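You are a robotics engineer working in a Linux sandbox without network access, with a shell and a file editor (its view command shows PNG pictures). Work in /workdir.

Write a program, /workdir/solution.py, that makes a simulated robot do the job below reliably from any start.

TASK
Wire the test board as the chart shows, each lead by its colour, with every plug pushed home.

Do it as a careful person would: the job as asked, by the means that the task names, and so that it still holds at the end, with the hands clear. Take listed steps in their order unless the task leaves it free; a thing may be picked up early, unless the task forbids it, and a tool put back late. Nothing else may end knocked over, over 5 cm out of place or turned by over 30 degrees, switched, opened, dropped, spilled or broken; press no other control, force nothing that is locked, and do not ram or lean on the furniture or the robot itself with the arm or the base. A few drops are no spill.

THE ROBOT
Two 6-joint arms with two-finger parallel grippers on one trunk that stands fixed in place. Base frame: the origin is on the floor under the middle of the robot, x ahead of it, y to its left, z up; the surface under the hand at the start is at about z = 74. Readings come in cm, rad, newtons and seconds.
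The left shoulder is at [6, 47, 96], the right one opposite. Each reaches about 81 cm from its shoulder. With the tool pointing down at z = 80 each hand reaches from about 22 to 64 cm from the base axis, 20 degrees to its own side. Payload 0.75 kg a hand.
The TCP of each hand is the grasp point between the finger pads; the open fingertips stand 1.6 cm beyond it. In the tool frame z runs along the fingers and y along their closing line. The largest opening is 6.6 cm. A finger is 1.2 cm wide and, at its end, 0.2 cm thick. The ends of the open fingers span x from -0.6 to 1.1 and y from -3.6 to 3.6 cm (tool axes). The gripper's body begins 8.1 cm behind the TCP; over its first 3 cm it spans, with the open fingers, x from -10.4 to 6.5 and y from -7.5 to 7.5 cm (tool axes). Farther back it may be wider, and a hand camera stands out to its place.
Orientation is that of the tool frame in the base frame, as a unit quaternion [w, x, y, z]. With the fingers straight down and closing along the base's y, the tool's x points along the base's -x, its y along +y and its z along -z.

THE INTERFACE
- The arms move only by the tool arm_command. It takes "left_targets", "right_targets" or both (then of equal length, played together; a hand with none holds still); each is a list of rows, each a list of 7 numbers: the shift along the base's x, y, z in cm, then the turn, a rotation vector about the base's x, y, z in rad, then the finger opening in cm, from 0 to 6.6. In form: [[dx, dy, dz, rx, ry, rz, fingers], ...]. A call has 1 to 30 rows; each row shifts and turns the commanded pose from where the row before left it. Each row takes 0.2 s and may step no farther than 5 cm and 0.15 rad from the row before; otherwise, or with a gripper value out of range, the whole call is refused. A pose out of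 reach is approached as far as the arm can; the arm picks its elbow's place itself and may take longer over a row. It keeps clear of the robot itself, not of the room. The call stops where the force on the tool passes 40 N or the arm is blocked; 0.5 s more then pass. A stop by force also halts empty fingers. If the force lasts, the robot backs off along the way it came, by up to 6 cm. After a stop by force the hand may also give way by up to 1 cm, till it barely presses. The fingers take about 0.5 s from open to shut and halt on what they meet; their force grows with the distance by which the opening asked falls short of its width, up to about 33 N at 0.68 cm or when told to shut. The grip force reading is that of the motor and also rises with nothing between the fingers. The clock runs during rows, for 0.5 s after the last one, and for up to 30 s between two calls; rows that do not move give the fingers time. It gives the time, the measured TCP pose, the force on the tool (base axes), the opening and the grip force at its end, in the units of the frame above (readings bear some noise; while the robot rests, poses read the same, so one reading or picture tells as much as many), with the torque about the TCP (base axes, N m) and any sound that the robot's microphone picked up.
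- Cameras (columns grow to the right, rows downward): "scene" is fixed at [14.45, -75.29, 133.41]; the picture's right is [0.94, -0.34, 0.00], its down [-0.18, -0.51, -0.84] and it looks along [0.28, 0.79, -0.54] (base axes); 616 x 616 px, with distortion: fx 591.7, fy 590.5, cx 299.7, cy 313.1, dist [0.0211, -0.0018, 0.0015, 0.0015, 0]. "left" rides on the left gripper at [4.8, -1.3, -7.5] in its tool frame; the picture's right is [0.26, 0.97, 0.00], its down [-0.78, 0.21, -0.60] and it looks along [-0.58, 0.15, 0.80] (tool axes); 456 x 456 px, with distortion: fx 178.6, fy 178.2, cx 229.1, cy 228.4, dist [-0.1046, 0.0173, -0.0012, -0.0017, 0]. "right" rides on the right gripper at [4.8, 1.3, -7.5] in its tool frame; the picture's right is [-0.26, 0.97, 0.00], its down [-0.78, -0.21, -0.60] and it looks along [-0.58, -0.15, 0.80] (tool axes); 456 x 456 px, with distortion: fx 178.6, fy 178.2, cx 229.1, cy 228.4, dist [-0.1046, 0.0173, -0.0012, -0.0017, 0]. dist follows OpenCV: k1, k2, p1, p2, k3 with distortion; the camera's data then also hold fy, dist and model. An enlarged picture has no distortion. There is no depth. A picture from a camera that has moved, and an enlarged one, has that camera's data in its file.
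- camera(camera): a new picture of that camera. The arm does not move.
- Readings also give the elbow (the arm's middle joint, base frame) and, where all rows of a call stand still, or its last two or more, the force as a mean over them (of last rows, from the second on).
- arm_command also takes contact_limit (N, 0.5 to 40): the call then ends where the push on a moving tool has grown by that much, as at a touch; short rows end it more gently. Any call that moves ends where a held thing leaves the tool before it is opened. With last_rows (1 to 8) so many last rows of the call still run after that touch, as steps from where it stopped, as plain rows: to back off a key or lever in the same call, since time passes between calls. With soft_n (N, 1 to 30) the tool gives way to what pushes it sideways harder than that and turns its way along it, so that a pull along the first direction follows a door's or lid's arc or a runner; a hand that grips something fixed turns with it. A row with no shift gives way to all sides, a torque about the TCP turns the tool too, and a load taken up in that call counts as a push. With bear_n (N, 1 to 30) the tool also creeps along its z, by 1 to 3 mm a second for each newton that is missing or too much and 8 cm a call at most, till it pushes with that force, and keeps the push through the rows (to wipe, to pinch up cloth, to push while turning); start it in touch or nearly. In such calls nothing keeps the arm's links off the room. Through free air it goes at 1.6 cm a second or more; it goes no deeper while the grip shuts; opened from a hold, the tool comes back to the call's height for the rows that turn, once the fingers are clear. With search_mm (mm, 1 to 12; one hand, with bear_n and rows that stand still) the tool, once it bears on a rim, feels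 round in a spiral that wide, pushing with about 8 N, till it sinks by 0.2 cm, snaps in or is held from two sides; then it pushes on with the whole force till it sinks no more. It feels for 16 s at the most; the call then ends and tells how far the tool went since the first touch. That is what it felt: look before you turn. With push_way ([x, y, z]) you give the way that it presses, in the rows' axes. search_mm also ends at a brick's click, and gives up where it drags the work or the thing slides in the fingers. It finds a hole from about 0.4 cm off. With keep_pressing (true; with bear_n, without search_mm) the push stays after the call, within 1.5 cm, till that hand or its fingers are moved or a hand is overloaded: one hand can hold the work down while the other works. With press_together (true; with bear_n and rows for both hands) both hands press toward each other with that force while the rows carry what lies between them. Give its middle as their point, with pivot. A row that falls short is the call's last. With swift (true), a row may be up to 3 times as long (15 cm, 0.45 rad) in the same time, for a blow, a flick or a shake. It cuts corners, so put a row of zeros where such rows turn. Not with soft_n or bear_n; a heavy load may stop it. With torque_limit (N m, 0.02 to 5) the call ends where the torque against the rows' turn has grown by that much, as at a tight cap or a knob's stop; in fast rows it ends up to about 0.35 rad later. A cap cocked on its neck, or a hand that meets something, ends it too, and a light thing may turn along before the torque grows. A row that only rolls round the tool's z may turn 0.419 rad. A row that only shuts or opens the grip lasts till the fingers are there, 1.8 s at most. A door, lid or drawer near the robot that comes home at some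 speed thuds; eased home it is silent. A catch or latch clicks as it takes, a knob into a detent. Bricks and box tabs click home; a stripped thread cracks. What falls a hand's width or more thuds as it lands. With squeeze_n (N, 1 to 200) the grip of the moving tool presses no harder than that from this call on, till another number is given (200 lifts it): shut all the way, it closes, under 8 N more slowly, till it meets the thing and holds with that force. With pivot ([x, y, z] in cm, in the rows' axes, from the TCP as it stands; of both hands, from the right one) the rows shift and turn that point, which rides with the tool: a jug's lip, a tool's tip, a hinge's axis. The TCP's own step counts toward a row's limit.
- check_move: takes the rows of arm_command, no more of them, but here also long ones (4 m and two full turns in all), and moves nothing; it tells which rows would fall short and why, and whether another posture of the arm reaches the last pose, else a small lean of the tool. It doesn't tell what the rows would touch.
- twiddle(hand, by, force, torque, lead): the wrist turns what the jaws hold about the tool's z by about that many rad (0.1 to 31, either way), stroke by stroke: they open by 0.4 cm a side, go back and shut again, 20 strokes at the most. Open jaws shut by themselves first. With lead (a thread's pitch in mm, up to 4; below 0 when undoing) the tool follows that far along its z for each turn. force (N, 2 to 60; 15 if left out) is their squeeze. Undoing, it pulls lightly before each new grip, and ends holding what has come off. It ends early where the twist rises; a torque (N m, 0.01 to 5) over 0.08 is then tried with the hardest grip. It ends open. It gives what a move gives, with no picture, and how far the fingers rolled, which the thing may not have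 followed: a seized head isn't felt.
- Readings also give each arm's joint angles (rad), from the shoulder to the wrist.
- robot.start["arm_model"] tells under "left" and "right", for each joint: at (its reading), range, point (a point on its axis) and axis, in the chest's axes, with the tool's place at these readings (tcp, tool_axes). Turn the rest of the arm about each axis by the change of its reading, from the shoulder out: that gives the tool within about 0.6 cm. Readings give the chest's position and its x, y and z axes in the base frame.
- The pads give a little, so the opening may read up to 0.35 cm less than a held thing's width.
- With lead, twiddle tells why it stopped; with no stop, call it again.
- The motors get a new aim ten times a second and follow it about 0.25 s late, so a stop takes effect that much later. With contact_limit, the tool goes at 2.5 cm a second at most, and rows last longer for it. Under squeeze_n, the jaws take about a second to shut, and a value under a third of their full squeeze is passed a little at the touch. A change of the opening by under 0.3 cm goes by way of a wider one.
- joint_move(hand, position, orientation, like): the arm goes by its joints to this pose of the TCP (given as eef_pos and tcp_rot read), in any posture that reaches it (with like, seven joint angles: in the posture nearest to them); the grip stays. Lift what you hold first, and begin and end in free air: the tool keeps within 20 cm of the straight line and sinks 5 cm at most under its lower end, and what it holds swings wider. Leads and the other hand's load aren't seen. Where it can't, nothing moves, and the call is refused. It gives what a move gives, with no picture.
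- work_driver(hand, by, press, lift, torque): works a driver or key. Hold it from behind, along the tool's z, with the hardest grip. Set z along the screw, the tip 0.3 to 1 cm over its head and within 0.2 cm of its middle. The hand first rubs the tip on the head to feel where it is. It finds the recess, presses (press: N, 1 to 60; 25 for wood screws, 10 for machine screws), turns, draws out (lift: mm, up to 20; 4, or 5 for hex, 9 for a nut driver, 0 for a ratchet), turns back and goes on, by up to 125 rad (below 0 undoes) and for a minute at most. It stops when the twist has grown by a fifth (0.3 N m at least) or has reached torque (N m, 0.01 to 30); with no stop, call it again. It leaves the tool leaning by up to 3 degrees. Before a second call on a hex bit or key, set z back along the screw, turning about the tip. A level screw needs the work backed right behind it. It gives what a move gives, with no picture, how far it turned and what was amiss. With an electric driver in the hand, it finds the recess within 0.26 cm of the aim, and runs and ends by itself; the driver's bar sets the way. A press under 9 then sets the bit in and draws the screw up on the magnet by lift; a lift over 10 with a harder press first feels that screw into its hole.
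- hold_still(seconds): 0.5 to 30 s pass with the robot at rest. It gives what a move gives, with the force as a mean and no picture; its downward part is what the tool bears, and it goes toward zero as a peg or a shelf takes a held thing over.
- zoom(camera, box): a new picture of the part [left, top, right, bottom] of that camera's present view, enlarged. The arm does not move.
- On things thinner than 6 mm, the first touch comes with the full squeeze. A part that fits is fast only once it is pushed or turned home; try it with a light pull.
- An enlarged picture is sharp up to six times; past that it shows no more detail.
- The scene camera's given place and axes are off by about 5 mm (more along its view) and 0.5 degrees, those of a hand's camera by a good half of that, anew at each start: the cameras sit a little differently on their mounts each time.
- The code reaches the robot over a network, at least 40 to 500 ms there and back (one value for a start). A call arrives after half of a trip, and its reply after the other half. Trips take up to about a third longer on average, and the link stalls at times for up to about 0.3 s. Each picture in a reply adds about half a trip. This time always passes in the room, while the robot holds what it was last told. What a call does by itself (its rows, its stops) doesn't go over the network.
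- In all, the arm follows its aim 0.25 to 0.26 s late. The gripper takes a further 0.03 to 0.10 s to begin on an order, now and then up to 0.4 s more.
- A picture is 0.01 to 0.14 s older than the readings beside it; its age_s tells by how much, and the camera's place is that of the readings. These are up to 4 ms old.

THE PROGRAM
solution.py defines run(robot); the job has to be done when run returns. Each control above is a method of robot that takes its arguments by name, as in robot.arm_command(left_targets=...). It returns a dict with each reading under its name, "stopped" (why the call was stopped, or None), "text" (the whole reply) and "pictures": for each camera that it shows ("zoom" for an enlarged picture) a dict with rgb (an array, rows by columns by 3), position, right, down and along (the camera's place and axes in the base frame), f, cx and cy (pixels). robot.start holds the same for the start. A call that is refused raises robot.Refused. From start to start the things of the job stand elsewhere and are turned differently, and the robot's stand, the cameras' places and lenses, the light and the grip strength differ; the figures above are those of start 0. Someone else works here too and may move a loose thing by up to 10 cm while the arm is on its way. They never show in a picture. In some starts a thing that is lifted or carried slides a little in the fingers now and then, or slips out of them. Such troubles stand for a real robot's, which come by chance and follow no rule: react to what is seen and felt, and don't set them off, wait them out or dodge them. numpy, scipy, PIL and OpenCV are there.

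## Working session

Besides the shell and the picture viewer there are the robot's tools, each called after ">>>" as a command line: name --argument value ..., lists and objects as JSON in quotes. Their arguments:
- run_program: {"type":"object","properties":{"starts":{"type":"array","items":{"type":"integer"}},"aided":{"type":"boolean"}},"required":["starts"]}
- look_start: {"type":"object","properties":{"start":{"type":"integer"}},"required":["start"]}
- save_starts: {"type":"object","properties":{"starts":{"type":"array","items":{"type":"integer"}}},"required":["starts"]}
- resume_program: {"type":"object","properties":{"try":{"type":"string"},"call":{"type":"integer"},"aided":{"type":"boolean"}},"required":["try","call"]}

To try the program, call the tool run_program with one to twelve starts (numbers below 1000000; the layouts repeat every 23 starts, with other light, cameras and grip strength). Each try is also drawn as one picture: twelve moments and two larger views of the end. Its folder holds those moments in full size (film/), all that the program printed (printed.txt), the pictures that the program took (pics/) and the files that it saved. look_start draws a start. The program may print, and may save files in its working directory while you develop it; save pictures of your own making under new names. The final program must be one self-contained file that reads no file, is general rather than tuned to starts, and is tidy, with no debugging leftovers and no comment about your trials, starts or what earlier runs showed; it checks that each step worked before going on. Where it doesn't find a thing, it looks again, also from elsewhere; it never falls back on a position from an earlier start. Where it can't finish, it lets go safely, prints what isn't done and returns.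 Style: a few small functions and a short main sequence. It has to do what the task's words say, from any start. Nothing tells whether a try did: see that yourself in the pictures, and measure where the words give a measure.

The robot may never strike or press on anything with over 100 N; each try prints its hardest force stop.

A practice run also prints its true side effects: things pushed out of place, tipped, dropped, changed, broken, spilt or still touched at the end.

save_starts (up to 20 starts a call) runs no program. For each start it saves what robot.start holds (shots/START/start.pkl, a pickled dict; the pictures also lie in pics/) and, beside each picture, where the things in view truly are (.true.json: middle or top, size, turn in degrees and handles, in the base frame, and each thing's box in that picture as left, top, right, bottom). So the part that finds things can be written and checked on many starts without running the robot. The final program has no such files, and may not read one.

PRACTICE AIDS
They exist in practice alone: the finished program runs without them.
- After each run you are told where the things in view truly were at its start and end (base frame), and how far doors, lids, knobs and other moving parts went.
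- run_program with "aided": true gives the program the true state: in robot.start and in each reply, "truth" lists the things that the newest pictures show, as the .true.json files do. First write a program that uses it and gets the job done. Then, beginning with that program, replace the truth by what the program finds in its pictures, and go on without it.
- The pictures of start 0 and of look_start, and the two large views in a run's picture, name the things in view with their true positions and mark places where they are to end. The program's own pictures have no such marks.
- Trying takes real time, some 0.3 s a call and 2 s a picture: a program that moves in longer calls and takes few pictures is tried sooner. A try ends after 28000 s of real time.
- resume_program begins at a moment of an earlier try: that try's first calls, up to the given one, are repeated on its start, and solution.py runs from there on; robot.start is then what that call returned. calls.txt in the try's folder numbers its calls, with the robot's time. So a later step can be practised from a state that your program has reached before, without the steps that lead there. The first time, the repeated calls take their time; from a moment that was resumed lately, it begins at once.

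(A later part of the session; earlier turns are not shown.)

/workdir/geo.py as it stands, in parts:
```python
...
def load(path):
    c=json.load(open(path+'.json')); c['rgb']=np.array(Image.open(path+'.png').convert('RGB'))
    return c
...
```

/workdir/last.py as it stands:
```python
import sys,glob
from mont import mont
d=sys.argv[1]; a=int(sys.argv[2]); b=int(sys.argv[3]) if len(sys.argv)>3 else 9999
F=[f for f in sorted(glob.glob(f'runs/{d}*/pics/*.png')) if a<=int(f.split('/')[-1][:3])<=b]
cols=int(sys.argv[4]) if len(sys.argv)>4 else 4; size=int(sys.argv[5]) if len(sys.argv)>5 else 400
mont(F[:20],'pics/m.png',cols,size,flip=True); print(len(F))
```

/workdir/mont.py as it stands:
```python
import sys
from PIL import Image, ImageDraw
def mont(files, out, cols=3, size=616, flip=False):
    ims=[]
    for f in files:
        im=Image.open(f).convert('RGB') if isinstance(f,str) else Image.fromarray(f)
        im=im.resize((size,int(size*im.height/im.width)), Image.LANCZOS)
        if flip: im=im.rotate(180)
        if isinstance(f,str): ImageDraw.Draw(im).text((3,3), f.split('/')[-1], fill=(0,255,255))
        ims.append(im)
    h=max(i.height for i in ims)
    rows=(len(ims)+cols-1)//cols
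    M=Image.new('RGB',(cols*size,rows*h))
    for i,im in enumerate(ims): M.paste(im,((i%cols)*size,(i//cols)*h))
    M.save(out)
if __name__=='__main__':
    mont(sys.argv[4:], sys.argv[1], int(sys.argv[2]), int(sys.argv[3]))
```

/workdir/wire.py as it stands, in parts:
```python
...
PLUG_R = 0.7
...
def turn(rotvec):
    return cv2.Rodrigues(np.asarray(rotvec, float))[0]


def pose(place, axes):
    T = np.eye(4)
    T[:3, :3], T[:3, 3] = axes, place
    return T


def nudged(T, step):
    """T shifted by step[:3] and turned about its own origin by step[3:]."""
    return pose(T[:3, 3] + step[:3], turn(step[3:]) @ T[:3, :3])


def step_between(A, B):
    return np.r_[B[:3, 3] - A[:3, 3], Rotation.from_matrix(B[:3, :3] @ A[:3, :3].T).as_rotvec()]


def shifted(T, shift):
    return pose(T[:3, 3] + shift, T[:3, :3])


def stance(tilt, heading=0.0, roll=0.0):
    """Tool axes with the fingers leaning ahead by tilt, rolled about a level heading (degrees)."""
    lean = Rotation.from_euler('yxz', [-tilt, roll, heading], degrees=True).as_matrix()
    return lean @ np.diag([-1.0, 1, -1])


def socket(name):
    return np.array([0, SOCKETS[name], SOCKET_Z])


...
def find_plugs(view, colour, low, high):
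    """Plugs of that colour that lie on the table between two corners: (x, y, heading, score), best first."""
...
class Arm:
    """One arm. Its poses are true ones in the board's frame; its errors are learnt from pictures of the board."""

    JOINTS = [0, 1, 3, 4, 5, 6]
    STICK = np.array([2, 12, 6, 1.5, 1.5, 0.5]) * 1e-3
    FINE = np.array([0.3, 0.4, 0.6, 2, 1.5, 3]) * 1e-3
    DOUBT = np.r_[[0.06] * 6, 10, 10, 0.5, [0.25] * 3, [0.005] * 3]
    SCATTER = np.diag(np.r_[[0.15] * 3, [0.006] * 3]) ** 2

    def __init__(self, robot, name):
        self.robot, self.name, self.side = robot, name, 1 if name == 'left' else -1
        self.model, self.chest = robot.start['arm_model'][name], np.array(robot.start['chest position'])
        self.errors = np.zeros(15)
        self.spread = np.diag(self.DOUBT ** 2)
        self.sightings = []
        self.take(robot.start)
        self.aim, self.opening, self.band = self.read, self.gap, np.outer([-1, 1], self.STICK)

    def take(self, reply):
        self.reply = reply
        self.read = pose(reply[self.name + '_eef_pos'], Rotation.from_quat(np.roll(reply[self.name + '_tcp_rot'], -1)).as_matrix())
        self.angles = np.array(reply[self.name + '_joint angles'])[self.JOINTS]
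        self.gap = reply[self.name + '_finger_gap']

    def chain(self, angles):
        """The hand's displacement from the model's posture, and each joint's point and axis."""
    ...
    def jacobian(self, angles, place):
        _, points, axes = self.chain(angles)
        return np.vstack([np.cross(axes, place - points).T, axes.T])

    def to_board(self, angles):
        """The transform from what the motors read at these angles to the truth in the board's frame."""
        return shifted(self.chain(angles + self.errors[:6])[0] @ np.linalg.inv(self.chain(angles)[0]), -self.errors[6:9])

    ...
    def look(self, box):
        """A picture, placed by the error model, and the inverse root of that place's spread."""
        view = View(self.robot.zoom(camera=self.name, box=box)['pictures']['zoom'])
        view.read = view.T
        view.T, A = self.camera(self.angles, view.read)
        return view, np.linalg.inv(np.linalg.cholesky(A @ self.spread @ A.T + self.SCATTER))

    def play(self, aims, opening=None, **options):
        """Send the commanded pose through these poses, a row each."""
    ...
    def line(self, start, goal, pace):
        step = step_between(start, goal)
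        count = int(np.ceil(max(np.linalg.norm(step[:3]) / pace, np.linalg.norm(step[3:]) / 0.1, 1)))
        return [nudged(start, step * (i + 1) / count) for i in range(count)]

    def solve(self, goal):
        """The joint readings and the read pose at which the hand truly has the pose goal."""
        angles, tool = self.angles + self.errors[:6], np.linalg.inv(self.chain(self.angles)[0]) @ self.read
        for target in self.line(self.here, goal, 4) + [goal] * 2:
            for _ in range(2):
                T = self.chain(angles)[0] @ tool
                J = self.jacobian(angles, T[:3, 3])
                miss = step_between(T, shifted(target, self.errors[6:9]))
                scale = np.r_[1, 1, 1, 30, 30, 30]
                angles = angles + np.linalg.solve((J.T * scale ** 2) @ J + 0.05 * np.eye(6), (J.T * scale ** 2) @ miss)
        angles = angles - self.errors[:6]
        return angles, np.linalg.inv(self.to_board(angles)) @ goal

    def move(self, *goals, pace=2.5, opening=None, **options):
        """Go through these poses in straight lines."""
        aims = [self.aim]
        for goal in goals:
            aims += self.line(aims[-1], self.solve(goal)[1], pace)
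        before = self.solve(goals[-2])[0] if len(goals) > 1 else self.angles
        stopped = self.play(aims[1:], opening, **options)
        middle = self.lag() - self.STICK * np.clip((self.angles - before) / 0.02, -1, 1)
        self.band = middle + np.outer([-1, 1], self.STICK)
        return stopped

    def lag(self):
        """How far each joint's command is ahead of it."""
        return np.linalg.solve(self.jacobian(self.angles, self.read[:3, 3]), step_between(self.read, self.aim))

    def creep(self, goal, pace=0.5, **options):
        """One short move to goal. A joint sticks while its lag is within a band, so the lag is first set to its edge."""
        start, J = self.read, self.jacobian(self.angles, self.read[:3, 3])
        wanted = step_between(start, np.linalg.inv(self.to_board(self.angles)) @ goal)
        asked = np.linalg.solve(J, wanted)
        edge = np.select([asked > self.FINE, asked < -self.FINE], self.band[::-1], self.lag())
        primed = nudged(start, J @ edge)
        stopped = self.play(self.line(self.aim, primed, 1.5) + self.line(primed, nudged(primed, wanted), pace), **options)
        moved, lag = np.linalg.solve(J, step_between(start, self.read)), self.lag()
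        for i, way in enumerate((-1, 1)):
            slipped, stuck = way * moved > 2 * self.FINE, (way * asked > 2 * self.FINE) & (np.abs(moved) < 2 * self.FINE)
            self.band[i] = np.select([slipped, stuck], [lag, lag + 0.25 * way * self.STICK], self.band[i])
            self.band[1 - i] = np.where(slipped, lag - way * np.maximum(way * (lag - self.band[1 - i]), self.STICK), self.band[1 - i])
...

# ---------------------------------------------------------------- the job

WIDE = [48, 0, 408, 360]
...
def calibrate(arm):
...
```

View /workdir/pics/m.png

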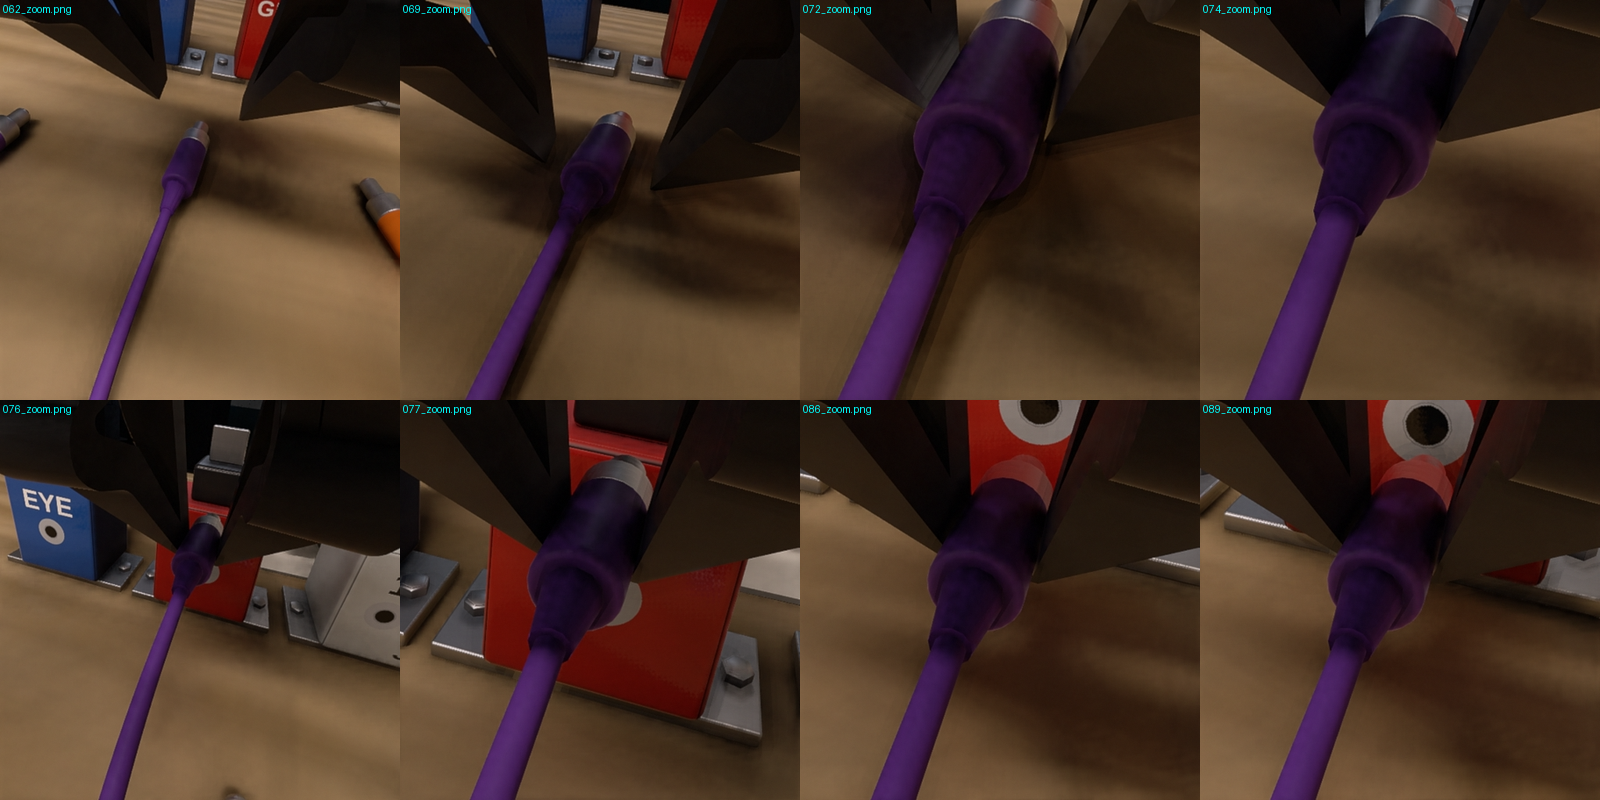

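```bash
cd /workdir; cat > t9.py <<'E'
import pickle, json, glob, numpy as np, wire
from wire import *
np.set_printoptions(precision=2, suppress=True, linewidth=200)
class R: pass
r=R(); r.start=pickle.load(open('runs/008_start3/start.pkl','rb'))
print(r.start['arm_model']['left']['range'])
for name in ('left','right'):
    A=Arm(r,name); A.errors[6:9]=[0,0,74]; s=A.side
    def info(T):
        ang,_=A.solve(T); _,P,ax=A.chain(ang)
        tool=np.linalg.inv(A.chain(A.angles)[0])@A.read
        got=shifted(A.chain(ang)[0]@tool,[0,0,-74])
        w=shifted(T,[0,0,74]); wr=w[:3,3]-20*w[:3,2]
        return np.r_[np.degrees(ang).round(),np.linalg.norm(wr-[6,47*s,96]).round(1),np.linalg.norm(step_between(got,T)).round(2)]
    if name=='left':
      for tilt in (15,25,30,35):
        print('tilt',tilt)
        for bx,by in((53,4),(56,-4)):
          for n,roll in (('EYE',0),('EYE',-15),('GUARD',0),('1',0),('2',0),('2',-15),('3',-25)):
            Rm=stance(tilt,0,roll*s); print(bx,by,n,roll,info(pose(socket(n)+[bx-1.9,by,0]-Rm[:,2]*1.2,Rm)))
E
python3 t9.py
```

```text
[[-3.05433, 3.05433], [-1.81514, 1.22173], [0.0, 0.0], [0.03491, 3.10669], [-3.05433, 3.05433], [-1.8326, 2.19911], [-3.05433, 3.05433]]
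tilt 15
53 4 EYE 0 [ 18.   29.  104.   -8.   33.   25.   41.8   0. ]
53 4 EYE -15 [ 11.   29.  107.   24.   28.   -7.   40.4   0. ]
53 4 GUARD 0 [ 32.   36.   90.  -12.   41.   40.   46.7   0. ]
53 4 1 0 [ 42.   48.   68.  -12.   54.   48.   53.3   0. ]
53 4 2 0 [ 46.   56.   52.  -12.   62.   50.   56.7   0. ]
53 4 2 -15 [42. 48. 69.  1. 42. 43. 53.  0.]
53 4 3 -25 [43.  52.  64.  12.  36.  38.  54.1  0. ]
56 -4 EYE 0 [ 26.   38.   87.  -10.   42.   33.   47.6   0. ]
56 -4 EYE -15 [20.  36.  94.  16.  32.  10.  45.5  0. ]
56 -4 GUARD 0 [ 37.   49.   66.  -11.   54.   43.   53.7   0. ]
56 -4 1 0 [ 46.    84.    -5.   -10.    90.    45.    61.     1.02]
56 -4 2 0 [ 47.   102.   -47.   -20.   113.    27.    64.6   13.32]
56 -4 2 -15 [45.   79.    7.   -0.   73.   47.   60.7   0.24]
56 -4 3 -25 [46.   72.   23.    7.   56.   47.   61.9   1.71]
tilt 25
53 4 EYE 0 [ 20.   27.  112.  -26.   19.   43.   38.4   0. ]
53 4 EYE -15 [ 13.  26. 116.  38.  13. -19.  37.   0.]
53 4 GUARD 0 [ 34.   34.   99.  -29.   30.   57.   43.7   0. ]
53 4 1 0 [ 44.   44.   77.  -26.   43.   61.   50.7   0. ]
53 4 2 0 [ 48.   51.   64.  -24.   50.   61.   54.3   0. ]
53 4 2 -15 [ 44.   45.   77.  -15.   30.   59.   50.7   0. ]
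53 4 3 -25 [46. 49. 73. -5. 24. 56. 52.  0.]
56 -4 EYE 0 [ 28.   35.   97.  -25.   29.   48.   44.4   0. ]
56 -4 EYE -15 [ 22.   33.  102.   12.   16.   15.   42.3   0. ]
56 -4 GUARD 0 [ 40.   45.   77.  -24.   41.   55.   50.9   0. ]
56 -4 1 0 [ 48.   63.   41.  -21.   61.   56.   58.5   0. ]
56 -4 2 0 [ 51.    37.    93.   -23.    36.    67.    62.3   16.96]
56 -4 2 -15 [ 48.   64.   41.  -12.   49.   57.   58.5   0. ]
56 -4 3 -25 [49.  71.  27.  -5.  47.  57.  59.9  0. ]
tilt 30
53 4 EYE 0 [ 21.   26.  116.  -48.   14.   65.   36.9   0. ]
53 4 EYE -15 [ 13.   26.  119.   68.    6.  -49.   35.5   0. ]
53 4 GUARD 0 [ 35.   33.  102.  -42.   25.   71.   42.3   0. ]
53 4 1 0 [ 46.   43.   81.  -35.   39.   70.   49.5   0. ]
53 4 2 0 [ 50.   50.   68.  -32.   46.   69.   53.2   0. ]
53 4 2 -15 [ 46.   44.   81.  -27.   26.   72.   49.7   0. ]
53 4 3 -25 [ 48.   48.   76.  -21.   20.   72.   51.1   0. ]
56 -4 EYE 0 [ 29.  34. 101. -38.  23.  61.  43.   0.]
56 -4 EYE -15 [ 23.   32.  106.    3.    9.   24.   40.9   0. ]
56 -4 GUARD 0 [ 41.   44.   81.  -33.   37.   65.   49.6   0. ]
56 -4 1 0 [ 49.   60.   48.  -28.   55.   62.   57.4   0. ]
56 -4 2 0 [ 52.    72.    25.   -25.    67.    59.    61.3    1.23]
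56 -4 2 -15 [ 49.   61.   47.  -20.   43.   64.   57.6   0. ]
56 -4 3 -25 [ 51.   68.   36.  -14.   40.   65.   59.2   0. ]
tilt 35
53 4 EYE 0 [ 22.   26.  119.  -84.   12.  101.   35.4   0. ]
53 4 EYE -15 [  14.     26.    123.    151.      7.   -131.     34.      0.14]
53 4 GUARD 0 [ 37.   33.  106.  -60.   23.   89.   41.1   0. ]
53 4 1 0 [ 47.   43.   85.  -46.   36.   81.   48.4   0. ]
53 4 2 0 [ 51.   49.   72.  -41.   43.   78.   52.2   0. ]
53 4 2 -15 [ 47.   44.   84.  -44.   24.   88.   48.8   0. ]
53 4 3 -25 [ 49.   48.   78.  -43.   18.   94.   50.5   0. ]
56 -4 EYE 0 [ 30.   33.  104.  -57.   20.   81.   41.6   0. ]
56 -4 EYE -15 [ 25.   32.  109.  -66.    3.   94.   39.6   0. ]
56 -4 GUARD 0 [ 42.   43.   85.  -45.   33.   76.   48.5   0. ]
56 -4 1 0 [ 50.   58.   54.  -35.   50.   69.   56.4   0. ]
56 -4 2 0 [ 53.   75.   19.  -30.   66.   61.   60.4   0. ]
56 -4 2 -15 [ 51.   60.   51.  -29.   39.   74.   56.8   0. ]
56 -4 3 -25 [ 52.   66.   41.  -24.   35.   75.   58.5   0. ]
```

```bash
cd /workdir; python3 - <<'E'
import json,glob,pickle,numpy as np
for s in range(23):
    T={}
    for f in glob.glob(f'shots/{s}/pics/*.true.json'):
        d=json.load(open(f)); d=d if isinstance(d,list) else d.get('things',d)
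        for t in d: T[t['name']]=t
    st=pickle.load(open(f'shots/{s}/start.pkl','rb'))
    print(s,np.round(st['chest position'],1),' | '.join(f"{n.split()[0][0]} {t['centre'][0]:.0f},{t['centre'][1]:.0f},{(t['yaw']+90+180)%360-180:.0f}" for n,t in sorted(T.items()) if 'plug' in n))
print(list(T))
E
```

```text
0 [-0.  0. 96.] g 44,-18,8 | o 40,-4,16 | p 43,17,-30 | w 40,-35,-7
1 [ 0.  0. 96.] g 45,-16,-8 | o 40,-3,28 | p 39,17,-3 | w 46,-36,-23
2 [ 0. -0. 96.] g 46,-11,13 | o 45,5,11 | p 46,22,15 | w 42,-21,32
3 [ 0. -0. 96.] g 42,-11,34 | o 44,3,11 | p 43,22,1 | w 46,-34,4
4 [-0.  0. 96.] g 45,-3,-10 | o 42,2,6 | p 41,16,-28 | w 45,-29,9
5 [ 0. -0. 96.] g 41,-12,-27 | o 45,5,-21 | p 41,18,-22 | w 47,-32,34
6 [-0.  0. 96.] g 44,-13,-1 | o 49,6,3 | p 44,22,-21 | w 38,-30,-17
7 [-0.  0. 96.] g 46,-12,-17 | o 44,6,-27 | p 40,20,-20 | w 46,-31,27
8 [-0. -0. 96.] g 45,-16,13 | o 44,2,5 | p 44,14,-13 | w 46,-37,1
9 [ 0.  0. 96.] g 40,-15,5 | o 46,5,32 | p 44,21,10 | w 45,-31,16
10 [ 0. -0. 96.] g 45,-16,2 | o 42,-2,0 | p 45,21,4 | w 42,-32,-7
11 [-0.  0. 96.] g 41,-11,31 | o 46,-3,-14 | p 38,7,-28 | w 41,-34,29
12 [-0.  0. 96.] g 45,-16,23 | o 47,1,-6 | p 45,6,-11 | w 45,-29,30
13 [ 0.  0. 96.] g 41,-19,-26 | o 48,-5,6 | p 45,15,-25 | w 47,-38,-11
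14 [ 0.  0. 96.] g 42,-3,10 | o 49,4,14 | p 43,23,-25 | w 46,-25,-21
15 [ 0.  0. 96.] g 42,-14,-7 | o 44,0,4 | p 46,20,35 | w 42,-29,38
16 [ 0.  0. 96.] g 46,-13,15 | o 46,6,-18 | p 40,14,33 | w 44,-26,-20
17 [-0.  0. 96.] g 49,-14,1 | o 43,5,-31 | p 48,21,28 | w 46,-35,30
18 [ 0. -0. 96.] g 46,-13,-14 | o 44,0,13 | p 48,22,18 | w 42,-34,12
19 [ 0.  0. 96.] g 45,-12,10 | o 41,5,-35 | p 42,20,-4 | w 47,-35,16
20 [ 0.  0. 96.] g 43,-16,-22 | o 46,0,2 | p 44,15,23 | w 39,-30,-31
21 [-0.  0. 96.] g 42,-18,-34 | o 45,0,3 | p 46,5,-22 | w 42,-31,1
22 [-0. -0. 96.] g 46,-19,-16 | o 42,-1,-31 | p 42,21,-1 | w 39,-30,28
['green lead', 'green plug', 'purple lead', 'purple plug', 'white lead', 'white plug', 'orange lead', 'orange plug']
```

```bash
cd /workdir; cat > t10.py <<'E'
import pickle, json, glob, numpy as np, wire
from wire import *
np.set_printoptions(precision=0, suppress=True, linewidth=200)
class R: pass
r=R(); r.start=pickle.load(open('runs/008_start3/start.pkl','rb'))
A={n:Arm(r,n) for n in ('left','right')}
def plugs(s):
    best=[]
    for f in glob.glob(f'shots/{s}/pics/*.true.json'):
        d=json.load(open(f)); d=d if isinstance(d,list) else d.get('things',d)
        for t in d:
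            if 'plug' in t['name'] and not any(np.allclose(t['centre'],b['centre']) for b in best): best.append(t)
    return best
def info(a,T):
    a.errors[6:9]=[0,0,74]; s=a.side
    w=shifted(T,[0,0,74]); wr=w[:3,3]-20*w[:3,2]
    ang,_=a.solve(pose(wr+[0,0,-94],stance(0)))
    _,P,ax=a.chain(ang); f=ax[3]; n=ax[2]; z=T[:3,2]
    return np.degrees([np.arctan2(z@np.cross(n,f),z@f),np.arcsin(z@n)*s]),np.linalg.norm(wr-[6,47*s,96])
for s in range(23):
    out=[]
    for t in sorted(plugs(s),key=lambda t:(t['name'],t['centre'][1])):
        c=t['name'][0]; h=(t['yaw']+90+180)%360-180; x,y=t['centre'][:2]
        a=A['left' if y>0 else 'right']; Rm=stance(30,h)
        v,d=info(a,pose(np.r_[x,y,0.7]-1.2*Rm[:,2],Rm))
        out.append(f"{c} {x:.0f},{y:.0f},{h:.0f} [{v[0]:.0f},{v[1]:.0f}] {d:.0f}")
    print(s,' | '.join(out))
E
python3 t10.py
```

```text
0 g 44,-18,8 [10,17] 39 | g 43,-10,8 [21,21] 45 | o 40,-4,16 [24,20] 47 | o 38,4,16 [-132,30] 51 | p 43,17,-30 [-177,6] 37 | p 48,25,-30 [-178,-1] 37 | w 40,-35,-7 [-6,17] 27 | w 42,-27,-7 [6,22] 33
1 g 45,-16,-8 [23,25] 43 | g 46,-12,-16 [36,27] 48 | o 40,-3,28 [20,14] 47 | o 40,4,21 [-128,30] 52 | p 39,17,-3 [-168,23] 37 | p 39,26,-3 [-180,19] 31 | w 46,-36,-23 [8,22] 34 | w 50,-28,-23 [21,25] 41
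2 g 46,-11,13 [18,17] 44 | g 44,-3,13 [29,20] 50 | o 45,5,11 [-135,28] 53 | o 43,13,11 [-150,27] 45 | p 46,22,15 [-159,25] 41 | p 43,30,15 [-172,23] 34 | w 42,-21,32 [-2,3] 34 | w 37,-13,33 [2,9] 36
3 g 42,-11,34 [9,7] 41 | g 38,-4,34 [14,12] 44 | o 44,3,11 [-132,28] 54 | o 43,12,11 [-148,27] 46 | p 43,22,1 [-170,20] 37 | p 43,31,1 [179,16] 31 | w 46,-34,4 [-3,9] 32 | w 46,-26,4 [4,15] 36
4 g 45,-3,-10 [47,28] 54 | g 49,5,-14 [-151,17] 51 | o 42,2,6 [-136,27] 52 | o 42,10,-1 [-154,24] 45 | p 41,16,-28 [-177,9] 37 | p 45,24,-28 [180,2] 35 | w 45,-29,9 [-1,11] 33 | w 44,-20,9 [7,16] 37
5 g 41,-12,-27 [45,30] 48 | g 45,-4,-27 [63,30] 56 | o 45,5,-21 [-157,15] 48 | o 48,13,-21 [-165,11] 45 | p 41,18,-22 [-177,12] 36 | p 44,26,-22 [178,5] 33 | w 47,-32,34 [-1,-9] 34 | w 42,-25,34 [-5,-2] 32
6 g 44,-13,-1 [23,23] 44 | g 44,-4,-1 [37,25] 51 | o 49,6,3 [-140,24] 53 | o 49,14,3 [-155,22] 46 | p 44,22,-21 [-178,8] 36 | p 48,30,-21 [179,1] 35 | w 38,-30,-17 [6,26] 30 | w 40,-22,-17 [20,27] 37
7 g 46,-12,-17 [37,28] 48 | g 48,-4,-17 [55,28] 56 | o 44,6,-27 [-163,12] 46 | o 48,14,-27 [-168,7] 43 | p 40,20,-20 [-179,12] 34 | p 44,28,-20 [176,4] 32 | w 46,-31,27 [-3,-3] 33 | w 42,-23,27 [-3,4] 33
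8 g 45,-16,13 [11,15] 41 | g 43,-8,13 [21,19] 46 | o 44,2,5 [-136,27] 53 | o 43,10,5 [-151,26] 46 | p 44,14,-13 [-168,17] 41 | p 46,23,-12 [-176,12] 37 | w 46,-37,1 [-4,8] 31 | w 46,-29,1 [3,15] 35
9 g 40,-15,5 [14,22] 39 | g 39,-6,5 [27,24] 46 | o 46,5,32 [-113,30] 57 | o 42,12,32 [-131,30] 49 | p 44,21,10 [-162,24] 39 | p 42,29,10 [-175,22] 33 | w 45,-31,16 [-5,4] 32 | w 43,-23,16 [0,11] 34
10 g 45,-16,2 [17,21] 42 | g 45,-8,2 [29,23] 48 | o 42,-2,0 [40,26] 52 | o 42,7,1 [-149,25] 48 | p 45,21,4 [-166,22] 39 | p 45,29,4 [-177,18] 34 | w 42,-32,-7 [-1,19] 30 | w 43,-24,-7 [11,23] 36
11 g 41,-11,31 [8,9] 40 | g 37,-4,31 [15,14] 43 | o 46,-3,-14 [52,28] 55 | o 48,5,-14 [-152,18] 50 | p 38,7,-28 [-168,14] 42 | p 42,15,-28 [-175,9] 38 | w 41,-34,29 [-11,-6] 27 | w 37,-26,29 [-11,4] 27
12 g 45,-16,23 [7,10] 39 | g 41,-8,23 [14,15] 43 | o 47,1,-6 [-140,22] 54 | o 48,10,-6 [-154,20] 48 | p 45,6,-11 [-153,20] 49 | p 47,14,-15 [-165,14] 43 | w 45,-29,30 [-4,-4] 32 | w 41,-22,30 [-3,4] 33
13 g 41,-19,-26 [32,29] 41 | g 44,-11,-21 [41,29] 49 | o 48,-5,6 [33,21] 52 | o 48,2,9 [-130,27] 56 | p 45,15,-25 [-171,9] 41 | p 49,22,-25 [-175,3] 39 | w 47,-38,-11 [0,15] 33 | w 49,-30,-11 [10,19] 38
14 g 42,-3,10 [29,22] 49 | g 40,5,10 [-139,28] 50 | o 49,4,14 [-126,28] 57 | o 47,12,14 [-144,27] 49 | p 43,23,-25 [179,5] 34 | p 47,31,-25 [178,-2] 33 | w 46,-25,-21 [21,26] 40 | w 49,-17,-21 [35,27] 47
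15 g 42,-14,-7 [24,26] 42 | g 43,-6,-7 [38,27] 50 | o 44,0,4 [-132,27] 55 | o 44,9,4 [-149,25] 48 | p 46,20,35 [-140,30] 46 | p 41,27,35 [-153,29] 37 | w 42,-29,38 [-6,-8] 30 | w 37,-22,38 [-8,1] 29
16 g 46,-13,15 [15,15] 43 | g 46,-5,10 [29,20] 50 | o 46,6,-18 [-157,16] 48 | o 49,14,-18 [-166,12] 44 | p 40,14,33 [-135,30] 46 | p 36,21,35 [-145,30] 38 | w 44,-26,-20 [17,26] 37 | w 47,-18,-14 [26,26] 44
17 g 49,-14,1 [23,21] 46 | g 49,-5,1 [37,23] 53 | o 43,5,-31 [-163,11] 46 | o 48,12,-26 [-165,9] 45 | p 48,21,28 [-147,28] 45 | p 38,28,44 [-149,30] 35 | w 46,-35,30 [-4,-9] 31 | w 41,-28,30 [-7,-1] 30
18 g 46,-13,-14 [33,27] 47 | g 48,-5,-10 [46,27] 54 | o 44,0,13 [35,21] 53 | o 43,8,12 [-142,28] 49 | p 48,22,18 [-156,25] 43 | p 46,30,18 [-169,23] 36 | w 42,-34,12 [-9,6] 28 | w 40,-25,12 [-3,13] 31
19 g 45,-12,10 [17,19] 43 | g 43,-4,10 [29,22] 49 | o 41,5,-35 [-166,9] 45 | o 46,12,-36 [-170,3] 43 | p 42,20,-4 [-171,20] 37 | p 42,28,-2 [180,16] 32 | w 47,-35,16 [-4,-0] 32 | w 45,-27,16 [-2,7] 33
20 g 43,-16,-22 [35,29] 45 | g 46,-8,-22 [50,29] 53 | o 46,0,2 [-133,26] 56 | o 46,9,-3 [-153,22] 47 | p 44,15,23 [-143,29] 46 | p 42,22,17 [-159,27] 39 | w 39,-30,-31 [18,29] 33 | w 43,-23,-31 [31,29] 41
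21 g 42,-18,-34 [40,30] 44 | g 47,-11,-34 [55,30] 53 | o 45,0,3 [-133,26] 55 | o 45,10,5 [-150,25] 47 | p 46,5,-22 [-158,14] 48 | p 49,14,-15 [-163,14] 45 | w 42,-31,1 [-3,14] 30 | w 42,-23,1 [7,20] 35
22 g 46,-19,-16 [26,26] 43 | g 48,-10,-16 [41,27] 51 | o 42,-1,-31 [74,30] 59 | o 46,7,-31 [-162,8] 47 | p 42,21,-1 [-171,21] 36 | p 42,30,-1 [178,16] 30 | w 39,-30,28 [-11,-1] 27 | w 35,-23,28 [-9,8] 28
```

```bash
cd /workdir; python3 - <<'E'
s=open('wire.py').read()
a=s.index("    def solve(self, goal):"); b=s.index("# ---------------------------------------------------------------- the job")
s=s[:a]+'''    def solve(self, goal):
        """The joint readings at which the hand truly has the pose goal, and the pose that is read there."""
        angles, tool = self.USUAL, np.linalg.inv(self.chain(self.angles)[0]) @ self.read
        scale = np.r_[1, 1, 1, 30, 30, 30] ** 2
        for _ in range(20):
            T = self.chain(angles)[0] @ tool
            J = self.jacobian(angles, T[:3, 3])
            step = np.linalg.solve((J.T * scale) @ J + np.eye(6), (J.T * scale) @ step_between(T, shifted(goal, self.errors[6:9])))
            angles = angles + step * min(1, 0.3 / np.abs(step).max())
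            angles[2] = max(angles[2], 0.3)
            if np.abs(step).max() < 1e-3:
                break
        angles = angles - self.errors[:6]
        return angles, np.linalg.inv(self.to_board(angles)) @ goal

    def ease(self, goal):
        """By how many degrees the elbow stays off full stretch and the wrist off its dead point at this pose."""
        _, _, elbow, twist, bend, _ = self.solve(goal)[0]
        return np.degrees(min(elbow - 0.7, bend * np.cos(twist + 0.65) - 0.2))

    def move(self, *goals, pace=2.5, opening=None, **options):
        """Go through these poses in straight lines."""
        aims = [self.aim]
        for goal in goals:
            aims += self.line(aims[-1], self.solve(goal)[1], pace)
        return self.play(aims[1:], opening, **options)

    def creep(self, goal, pace=0.4, **options):
        """Shift the command by what is missing to goal. That is exact while the joints keep their way, despite friction."""
        stopped = self.play(self.line(self.aim, nudged(self.aim, step_between(self.read, self.solve(goal)[1])), pace), **options)
        trace('creep', self.name, step_between(goal, self.here), np.round(np.degrees(self.angles)).astype(int).tolist(), np.round(1000 * np.linalg.solve(self.jacobian(self.angles, self.read[:3, 3]), step_between(self.read, self.aim))).astype(int).tolist())
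        return stopped

    def grip(self, opening):
        """Bring the fingers gently to this opening."""
        steps = np.linspace(self.gap, max(opening, 0.7), 7)[1:]
        self.opening = opening
        self.take(self.robot.arm_command(**{self.name + '_targets': [[0] * 6 + [min(float(g), 6.6)] for g in [*steps, opening, opening]]}))
        if self.reply['stopped']:
            self.aim = self.read
            self.play([self.aim] * 4)


'''+s[b:]
s=s.replace('''    STICK = np.array([2, 12, 6, 1.5, 1.5, 0.5]) * 1e-3
    FINE = np.array([0.3, 0.4, 0.6, 2, 1.5, 3]) * 1e-3
''','''    USUAL = np.radians([35, 35, 90, -20, 45, 50])
''').replace("self.aim, self.opening, self.band = self.read, self.gap, np.outer([-1, 1], self.STICK)","self.aim, self.opening = self.read, 6.6")
open('wire.py','w').write(s)
E
cat > dev.py <<'E'
import pickle, numpy as np, cv2, time, glob, copy
np.set_printoptions(precision=2, suppress=True, linewidth=200)
SKIP=('left','right','chest','t:','stops so far')
class Spy:
    def __init__(s, robot, mod):
        s.r=robot; s.start=robot.start; s.Refused=robot.Refused; s.n=0; s.truth=robot.start.get('truth'); s.t=0
        s.f=open('notes.txt','w',buffering=1); s.ev=[]; mod.trace=s.trace; s.mod=mod; s.arms=[]; s.states={}; s.log=[]
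        pickle.dump(robot.start,open('start.pkl','wb'))
        init=mod.Arm.__init__
        def new(a,*k): init(a,*k); s.arms.append(a)
        mod.Arm.__init__=new
    def snap(s):
        s.states[s.n]=[{k:copy.deepcopy(v) for k,v in a.__dict__.items() if k not in('robot','reply','other')} for a in s.arms]
    def restore(s,run,n):
        st=pickle.load(open(glob.glob(f'/workdir/runs/{run}*/states.pkl')[0],'rb'))[n]; s.n=n
        for d in st:
            a=s.mod.Arm.__new__(s.mod.Arm); a.__dict__.update(d); a.robot=s; s.arms.append(a)
        return s.arms
    def __getattr__(s,name):
        def call(**kw):
            s.snap()
            r=getattr(s.r,name)(**kw); s.n+=1
            s.t=r.get('t',s.t)
            if r.get('truth'): s.truth=r['truth']
            s.last=r
            s.log.append((s.n,name,kw,{k:v for k,v in r.items() if k!='pictures'}))
            extra=[l for l in r['text'].split('\n') if not l.startswith(SKIP) and 'times; it has' not in l and l!=r.get('stopped')]
            if name=='arm_command':
                h='left' if 'left_targets' in kw else 'right'
                opts={k:np.round(v,2) for k,v in kw.items() if 'targets' not in k}
                if opts or extra or r['stopped']: s.note('  call',s.n,h,opts,'F',r[h+'_wrist_force'],'gap',r[h+'_finger_gap'],r['stopped'],extra)
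            return r
        return call
    def note(s,*a): print(f'[{s.n}|{s.t:.0f}]',*a,file=s.f)
    def trace(s,kind,*a):
        if kind in('board','plugfit','keep'):
            s.ev.append((kind,s.n,a)); return
        s.note(kind,*[(np.r_[v[:3],np.degrees(v[3:])] if isinstance(v,np.ndarray) and v.shape==(6,) else v) for v in a])
    def plugs(s,c): return [(t['centre'],t['yaw'],t['tilt']) for t in s.truth or [] if c+' plug' in t['name']]
    def save(s):
        s.snap()
        for k,v in (('ev',s.ev),('states',s.states),('log',s.log)): pickle.dump(v,open(k+'.pkl','wb'))
E
cat > solution.py <<'E'
import sys; sys.path.insert(0,'/workdir')
import wire, dev
from wire import *
def run(robot):
    robot=dev.Spy(robot,wire)
    try: main(robot)
    finally: robot.save()
def park(A): A.play(A.line(A.aim,pose([28,30*A.side,100],stance(0)),3))
def main(robot):
    L,R=Arm(robot,'left'),Arm(robot,'right')
    def pick(A,colour,ys,tilt,sel):
      A.move(pose([-14,ys,16],stance(10)),opening=6.6)
      view,_=A.look(WIDE)
      P=find_plugs(view,colour,(-30,ys-20),(-2,ys+20)); robot.note(P,robot.plugs(colour))
      p=max(P[:2],key=lambda p:p[1]*sel)
      def grip(p,back):
        Rm=stance(tilt,np.degrees(p[2]))
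        return pose(np.r_[p[:2],PLUG_R]-Rm[:,2]*(1.15+back),Rm)
      robot.note('ease',A.ease(grip(p,0)),A.ease(grip(p,5)))
      A.move(grip(p,5),opening=3.2)
      view,_=A.look([108,20,348,260])
      P=find_plugs(view,colour,p[:2]-6,p[:2]+6); robot.note(P); p=P[0]
      for b in (3,1.8,0.8,0): A.creep(grip(p,b))
      A.look([168,110,288,230])
      A.grip(0); robot.note('gap',A.gap,step_between(grip(p,0),A.here))
      held=np.linalg.inv(A.here)@pose(np.r_[p[:2],PLUG_R],turn([0,0,p[2]]))
      A.move(shifted(grip(p,0),[0,0,5])); v,_=A.look([168,120,288,240]); trace('keep',colour,A.name,v,A.here,held); robot.note(robot.plugs(colour))
      return p,grip,held
    def back(A,p,grip):
      A.move(grip(p,-0.0)); A.grip(3.2); A.move(grip(p,7))
    park(L); calibrate(R); robot.note(np.degrees(R.errors[:6]),R.errors[6:])
    back(R,*pick(R,'white',-22,20,1)[:2])
    back(R,*pick(R,'green',-8,30,-1)[:2])
    park(R); calibrate(L); robot.note(np.degrees(L.errors[:6]),L.errors[6:])
    back(L,*pick(L,'orange',10,30,1)[:2])
    p,grip,held=pick(L,'purple',22,30,-1)
    L.held=held
    at=lambda b,up=0: pose(socket('GUARD')+[-2.95-b,0,up],np.eye(3))@np.linalg.inv(held)
    L.move(at(4,1))
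    for b in (3,2,1.2,0.5):
      L.creep(at(b)); v,_=L.look([168,140,288,260]); trace('keep','purple',L.name,v,L.here,held)
E
```

```text
(no output)
```

>>> run_program --starts '[3]' --aided true

```text
start 3: the program ran to its end; ended at 118 s after 100 calls; force stops 0; side effects: none; picture: runs/009_start3/film.png
truly, at the start (base frame, cm): green lead middle [29.5, -14.2, 74.3]; green plug middle [37.5, -3.6, 74.7], turned -56.0 degrees; green plug middle [42.3, -10.8, 74.7], turned -56.0 degrees; purple lead middle [30.6, 26.0, 74.3]; purple plug middle [43.0, 30.6, 74.7], turned -89.0 degrees; purple plug middle [43.2, 22.0, 74.7], turned -89.0 degrees; white lead middle [33.3, -30.6, 74.3]; white plug middle [45.5, -25.5, 74.7], turned -86.0 degrees; white plug middle [46.1, -34.1, 74.7], turned -86.0 degrees; orange lead middle [31.3, 4.9, 74.3]; orange plug middle [42.8, 11.5, 74.7], turned -79.0 degrees; orange plug middle [44.3, 3.0, 74.7], turned -79.0 degrees; wiring chart middle [71.3, -9.2, 90.3], turned -88.0 degrees
truly, at the end (base frame, cm): green lead middle [29.4, -14.2, 74.3]; green plug middle [37.5, -3.6, 74.7], turned -56.0 degrees; green plug middle [42.1, -10.9, 74.7], turned -55.0 degrees; purple lead middle [30.6, 26.0, 74.3]; purple plug middle [43.0, 30.6, 74.7], turned -89.0 degrees; purple plug middle [43.2, 22.0, 74.7], turned -89.0 degrees; white lead middle [33.2, -30.8, 74.3]; white plug middle [45.2, -25.7, 74.7], turned -87.0 degrees; white plug middle [46.1, -34.1, 74.7], turned -86.0 degrees; orange lead middle [31.3, 4.9, 74.3]; orange plug middle [42.8, 11.5, 74.7], turned -79.0 degrees; orange plug middle [44.3, 3.0, 74.7], turned -79.0 degrees; wiring chart middle [71.3, -9.2, 90.3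], turned -88.0 degrees
```

```bash
cd /workdir; cut -c1-200 runs/009_start3/notes.txt;  python3 last.py 009 20 140 5 360
```

```text
[3|4] sight right 323 [ 2.61  3.63 -0.39 -1.88 -2.12  3.1 ]
[5|7] sight right 310 [-0.08 -0.03 -0.06 -0.07 -0.1   0.1 ]
[7|8] sight right 265 [-0.09  0.12 -0.12 -0.3   0.29  0.06]
[9|10] sight right 258 [-0.05 -0.1  -0.14 -0.06 -0.17  0.06]
[11|12] sight right 205 [-0.06 -0.03 -0.21 -0.23 -0.06 -0.1 ]
[13|14] sight right 148 [-0.28 -0.25 -0.27 -0.33 -0.41 -0.05]
[15|16] sight right 132 [-0.09 -0.17 -0.17 -0.18  0.09 -0.06]
[17|18] sight right 243 [-0.11  0.16  0.    0.02 -0.23  0.  ]
[17|18] [ 1.35  0.78  0.35 -3.92 -0.32  0.38] [52.6  -3.45 73.94  0.03 -0.    0.32  0.   -0.   -0.  ]
[19|20] [array([ -8.  , -22.5 ,   0.09,   1.71]), array([ -7.62, -31.12,   0.09,   1.65])] [([45.5, -25.5, 74.7], -86.0, 90), ([46.1, -34.1, 74.7], -86.0, 90)]
[19|20] ease 7.977307091672489 12.687618786129697
[21|23] [array([ -8.  , -22.38,   0.09,   1.69])]
[22|26] creep right [-0.2  -0.18 -0.35 -0.05  0.18  0.13] [32, 24, 117, -22, 23, 51] [2, 26, -24, -12, 10, 16]
[23|27] creep right [-0.1  -0.04 -0.04 -0.29  0.08 -0.24] [32, 26, 116, -23, 22, 52] [-1, 26, -26, -2, 5, 1]
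[24|28] creep right [-0.04 -0.07  0.05 -0.25  0.13 -0.2 ] [32, 28, 115, -23, 21, 52] [-2, 27, -26, 0, -3, -3]
[25|29] creep right [ 0.06 -0.03 -0.03 -0.09  0.18  0.43] [32, 29, 114, -24, 20, 52] [1, 25, -23, -13, -3, 20]
[27|32] gap 1.35 [ 0.35  0.1   0.03  0.01 -0.01  0.  ]
[29|33] [([44.7, -25.9, 78.7], -85.0, 88), ([46.1, -34.1, 74.7], -86.0, 90)]
[34|40] [array([-11.25,  -7.88,   0.61,   1.77]), array([-16.  ,  -0.62,   0.61,   1.77])] [([37.5, -3.6, 74.7], -56.0, 90), ([42.3, -10.8, 74.7], -56.0, 90)]
[34|40] ease -1.697697877314904 0.9981061951214331
[36|43] [array([-11.  ,  -7.88,   0.61,   1.76])]
[37|45] creep right [-0.29 -0.31 -0.29 -0.33  0.58  0.16] [47, 29, 112, -31, 11, 45] [3, 23, -24, -49, 9, 52]
[38|47] creep right [ 0.06 -0.04 -0.03 -0.11 -0.2   0.07] [47, 31, 110, -36, 11, 50] [3, 21, -26, -24, 11, 29]
[39|48] creep right [-0.05  0.06 -0.01 -0.14 -0.03  0.07] [47, 33, 109, -37, 10, 51] [0, 21, -25, -18, 8, 24]
[40|49] creep right [ 0.01 -0.1   0.03 -0.07 -0.09 -0.03] [46, 34, 108, -38, 10, 52] [1, 23, -28, -4, 9, 11]
[42|52] gap 1.35 [ 0.14 -0.04 -0.02  0.    0.   -0.  ]
[44|53] [([37.5, -3.6, 74.7], -56.0, 90), ([41.7, -11.4, 78.3], -56.0, 89)]
[50|62] sight left 117 [ 8.54 -1.15 -1.23 -6.12  9.92 -2.89]
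[52|63] sight left 32 [-0.13  0.16  0.17  0.19 -0.29  0.25]
[54|65] sight left 111 [ 0.11  0.09  0.45  0.05 -0.51 -0.16]
[56|67] sight left 52 [ 0.17 -0.38  0.13 -0.01  0.07 -0.77]
[58|69] sight left 17 [ 0.38 -0.02 -0.21  0.84 -0.01 -0.02]
[60|71] sight left 1 [ 0.2   0.21  0.02  0.14 -0.21  0.09]
[62|73] sight left 17 [-0.03 -0.29  0.05  0.76 -0.1  -0.83]
[64|75] sight left 38 [-0.47 -0.02 -0.06  0.23  0.97 -0.1 ]
[64|75] [ 5.44  0.77  1.45 10.5  -5.08 -0.37] [41.07 -1.51 73.88  0.09 -0.12 -0.09  0.    0.    0.  ]
[66|77] [array([-7.5 ,  4.75,  0.09,  1.66]), array([-6.5 , -3.62,  0.09,  1.38])] [([42.8, 11.5, 74.7], -79.0, 90), ([44.3, 3.0, 74.7], -79.0, 90)]
[66|77] ease 39.247124638132014 44.2723737957649
[68|79] [array([-10.38,   5.25,   0.  ,   1.22])]
[69|82] creep left [ 0.31 -0.48  0.31 -0.87 -0.6   0.24] [68, 37, 93, -53, 51, 104] [4, 17, -10, 10, 4, -3]
[70|83] creep left [-0.3  -0.16  0.02 -0.16  0.06 -0.66] [68, 39, 93, -53, 50, 104] [-2, 21, -15, 12, 10, -2]
[71|84] creep left [-0.11  0.47 -0.19  0.62  0.1   0.06] [67, 40, 93, -54, 49, 104] [-1, 24, -30, 15, 10, -5]
[72|86] creep left [-0.05  0.15 -0.08  0.51  0.18  0.29] [67, 41, 92, -54, 49, 104] [-2, 21, -27, 7, 0, 0]
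[74|89] gap 0.01 [ 0.01 -0.02 -0.16  0.01  0.    0.01]
[76|90] [([42.8, 11.5, 74.7], -79.0, 90), ([44.3, 3.0, 74.7], -79.0, 90)]
[81|98] [array([-4.62, 22.88, -0.09,  1.7 ]), array([-4.62, 15.  , -0.09,  1.32])] [([43.0, 30.6, 74.7], -89.0, 90), ([43.2, 22.0, 74.7], -89.0, 90)]
[81|98] ease 16.16463898429151 21.980526224327292
[83|101] [array([-8.25, 16.38, -0.09,  1.3 ])]
[84|103] creep left [ 0.4  -0.67  0.38 -0.57 -0.31 -0.14] [59, 24, 119, -69, 35, 110] [8, 26, 1, -18, 3, 31]
[85|105] creep left [-0.16 -0.04 -0.04 -0.16 -0.34 -0.11] [59, 26, 120, -73, 34, 114] [2, 27, -6, 3, 4, 5]
[86|106] creep left [-0.34  0.46 -0.34  0.85  0.49 -0.19] [58, 28, 120, -73, 34, 114] [0, 25, -18, -3, 4, 13]
[87|107] creep left [ 0.07  0.03 -0.02  0.28 -0.12  0.18] [57, 30, 118, -75, 33, 116] [0, 22, -15, -7, -2, 16]
[89|111] gap 0.0 [ 0.15 -0.1  -0.01 -0.   -0.   -0.  ]
[91|112] [([43.0, 30.6, 74.7], -89.0, 90), ([43.2, 22.0, 74.7], -89.0, 90)]
[93|114] creep left [-0.02  0.24  0.81 -0.36 -0.11  0.29] [52, 22, 119, -65, 36, 105] [4, 27, -12, -24, 2, 39]
[95|116] creep left [-0.    0.03 -0.15  0.07 -0.43 -0.11] [52, 25, 117, -67, 36, 106] [2, 22, -17, 2, 4, 13]
[97|117] creep left [-0.08 -0.05 -0.03 -0.05 -0.06  0.16] [50, 25, 116, -65, 36, 103] [-2, 21, -17, 5, 2, 4]
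[99|118] creep left [ 0.05 -0.02  0.05 -0.03 -0.1   0.02] [49, 26, 115, -65, 35, 101] [-1, 21, -16, 6, 2, 3]
29
```

```bash
cd /workdir; ls runs/009_start3/pics | grep png | tr '\n' ' '; python3 - <<'E'
import glob
from mont import mont
F=sorted(glob.glob('runs/009_start3/pics/*zoom.png'))
mont([F[0]]+F[8:17]+[sorted(glob.glob('runs/008_start3/pics/*zoom.png'))[0]],'pics/m.png',4,400,flip=True)
E
```

```text
000_left.png 000_right.png 000_scene.png 003_zoom.png 006_zoom.png 008_zoom.png 010_zoom.png 013_zoom.png 015_zoom.png 017_zoom.png 020_zoom.png 022_zoom.png 024_zoom.png 031_zoom.png 034_zoom.png 041_zoom.png 043_zoom.png 049_zoom.png 053_zoom.png 060_zoom.png 063_zoom.png 065_zoom.png 067_zoom.png 070_zoom.png 072_zoom.png 074_zoom.png 077_zoom.png 079_zoom.png 081_zoom.png 087_zoom.png 091_zoom.png 097_zoom.png 100_zoom.png 106_zoom.png 109_zoom.png 113_zoom.png 115_zoom.png 117_zoom.png 119_zoom.png 
```

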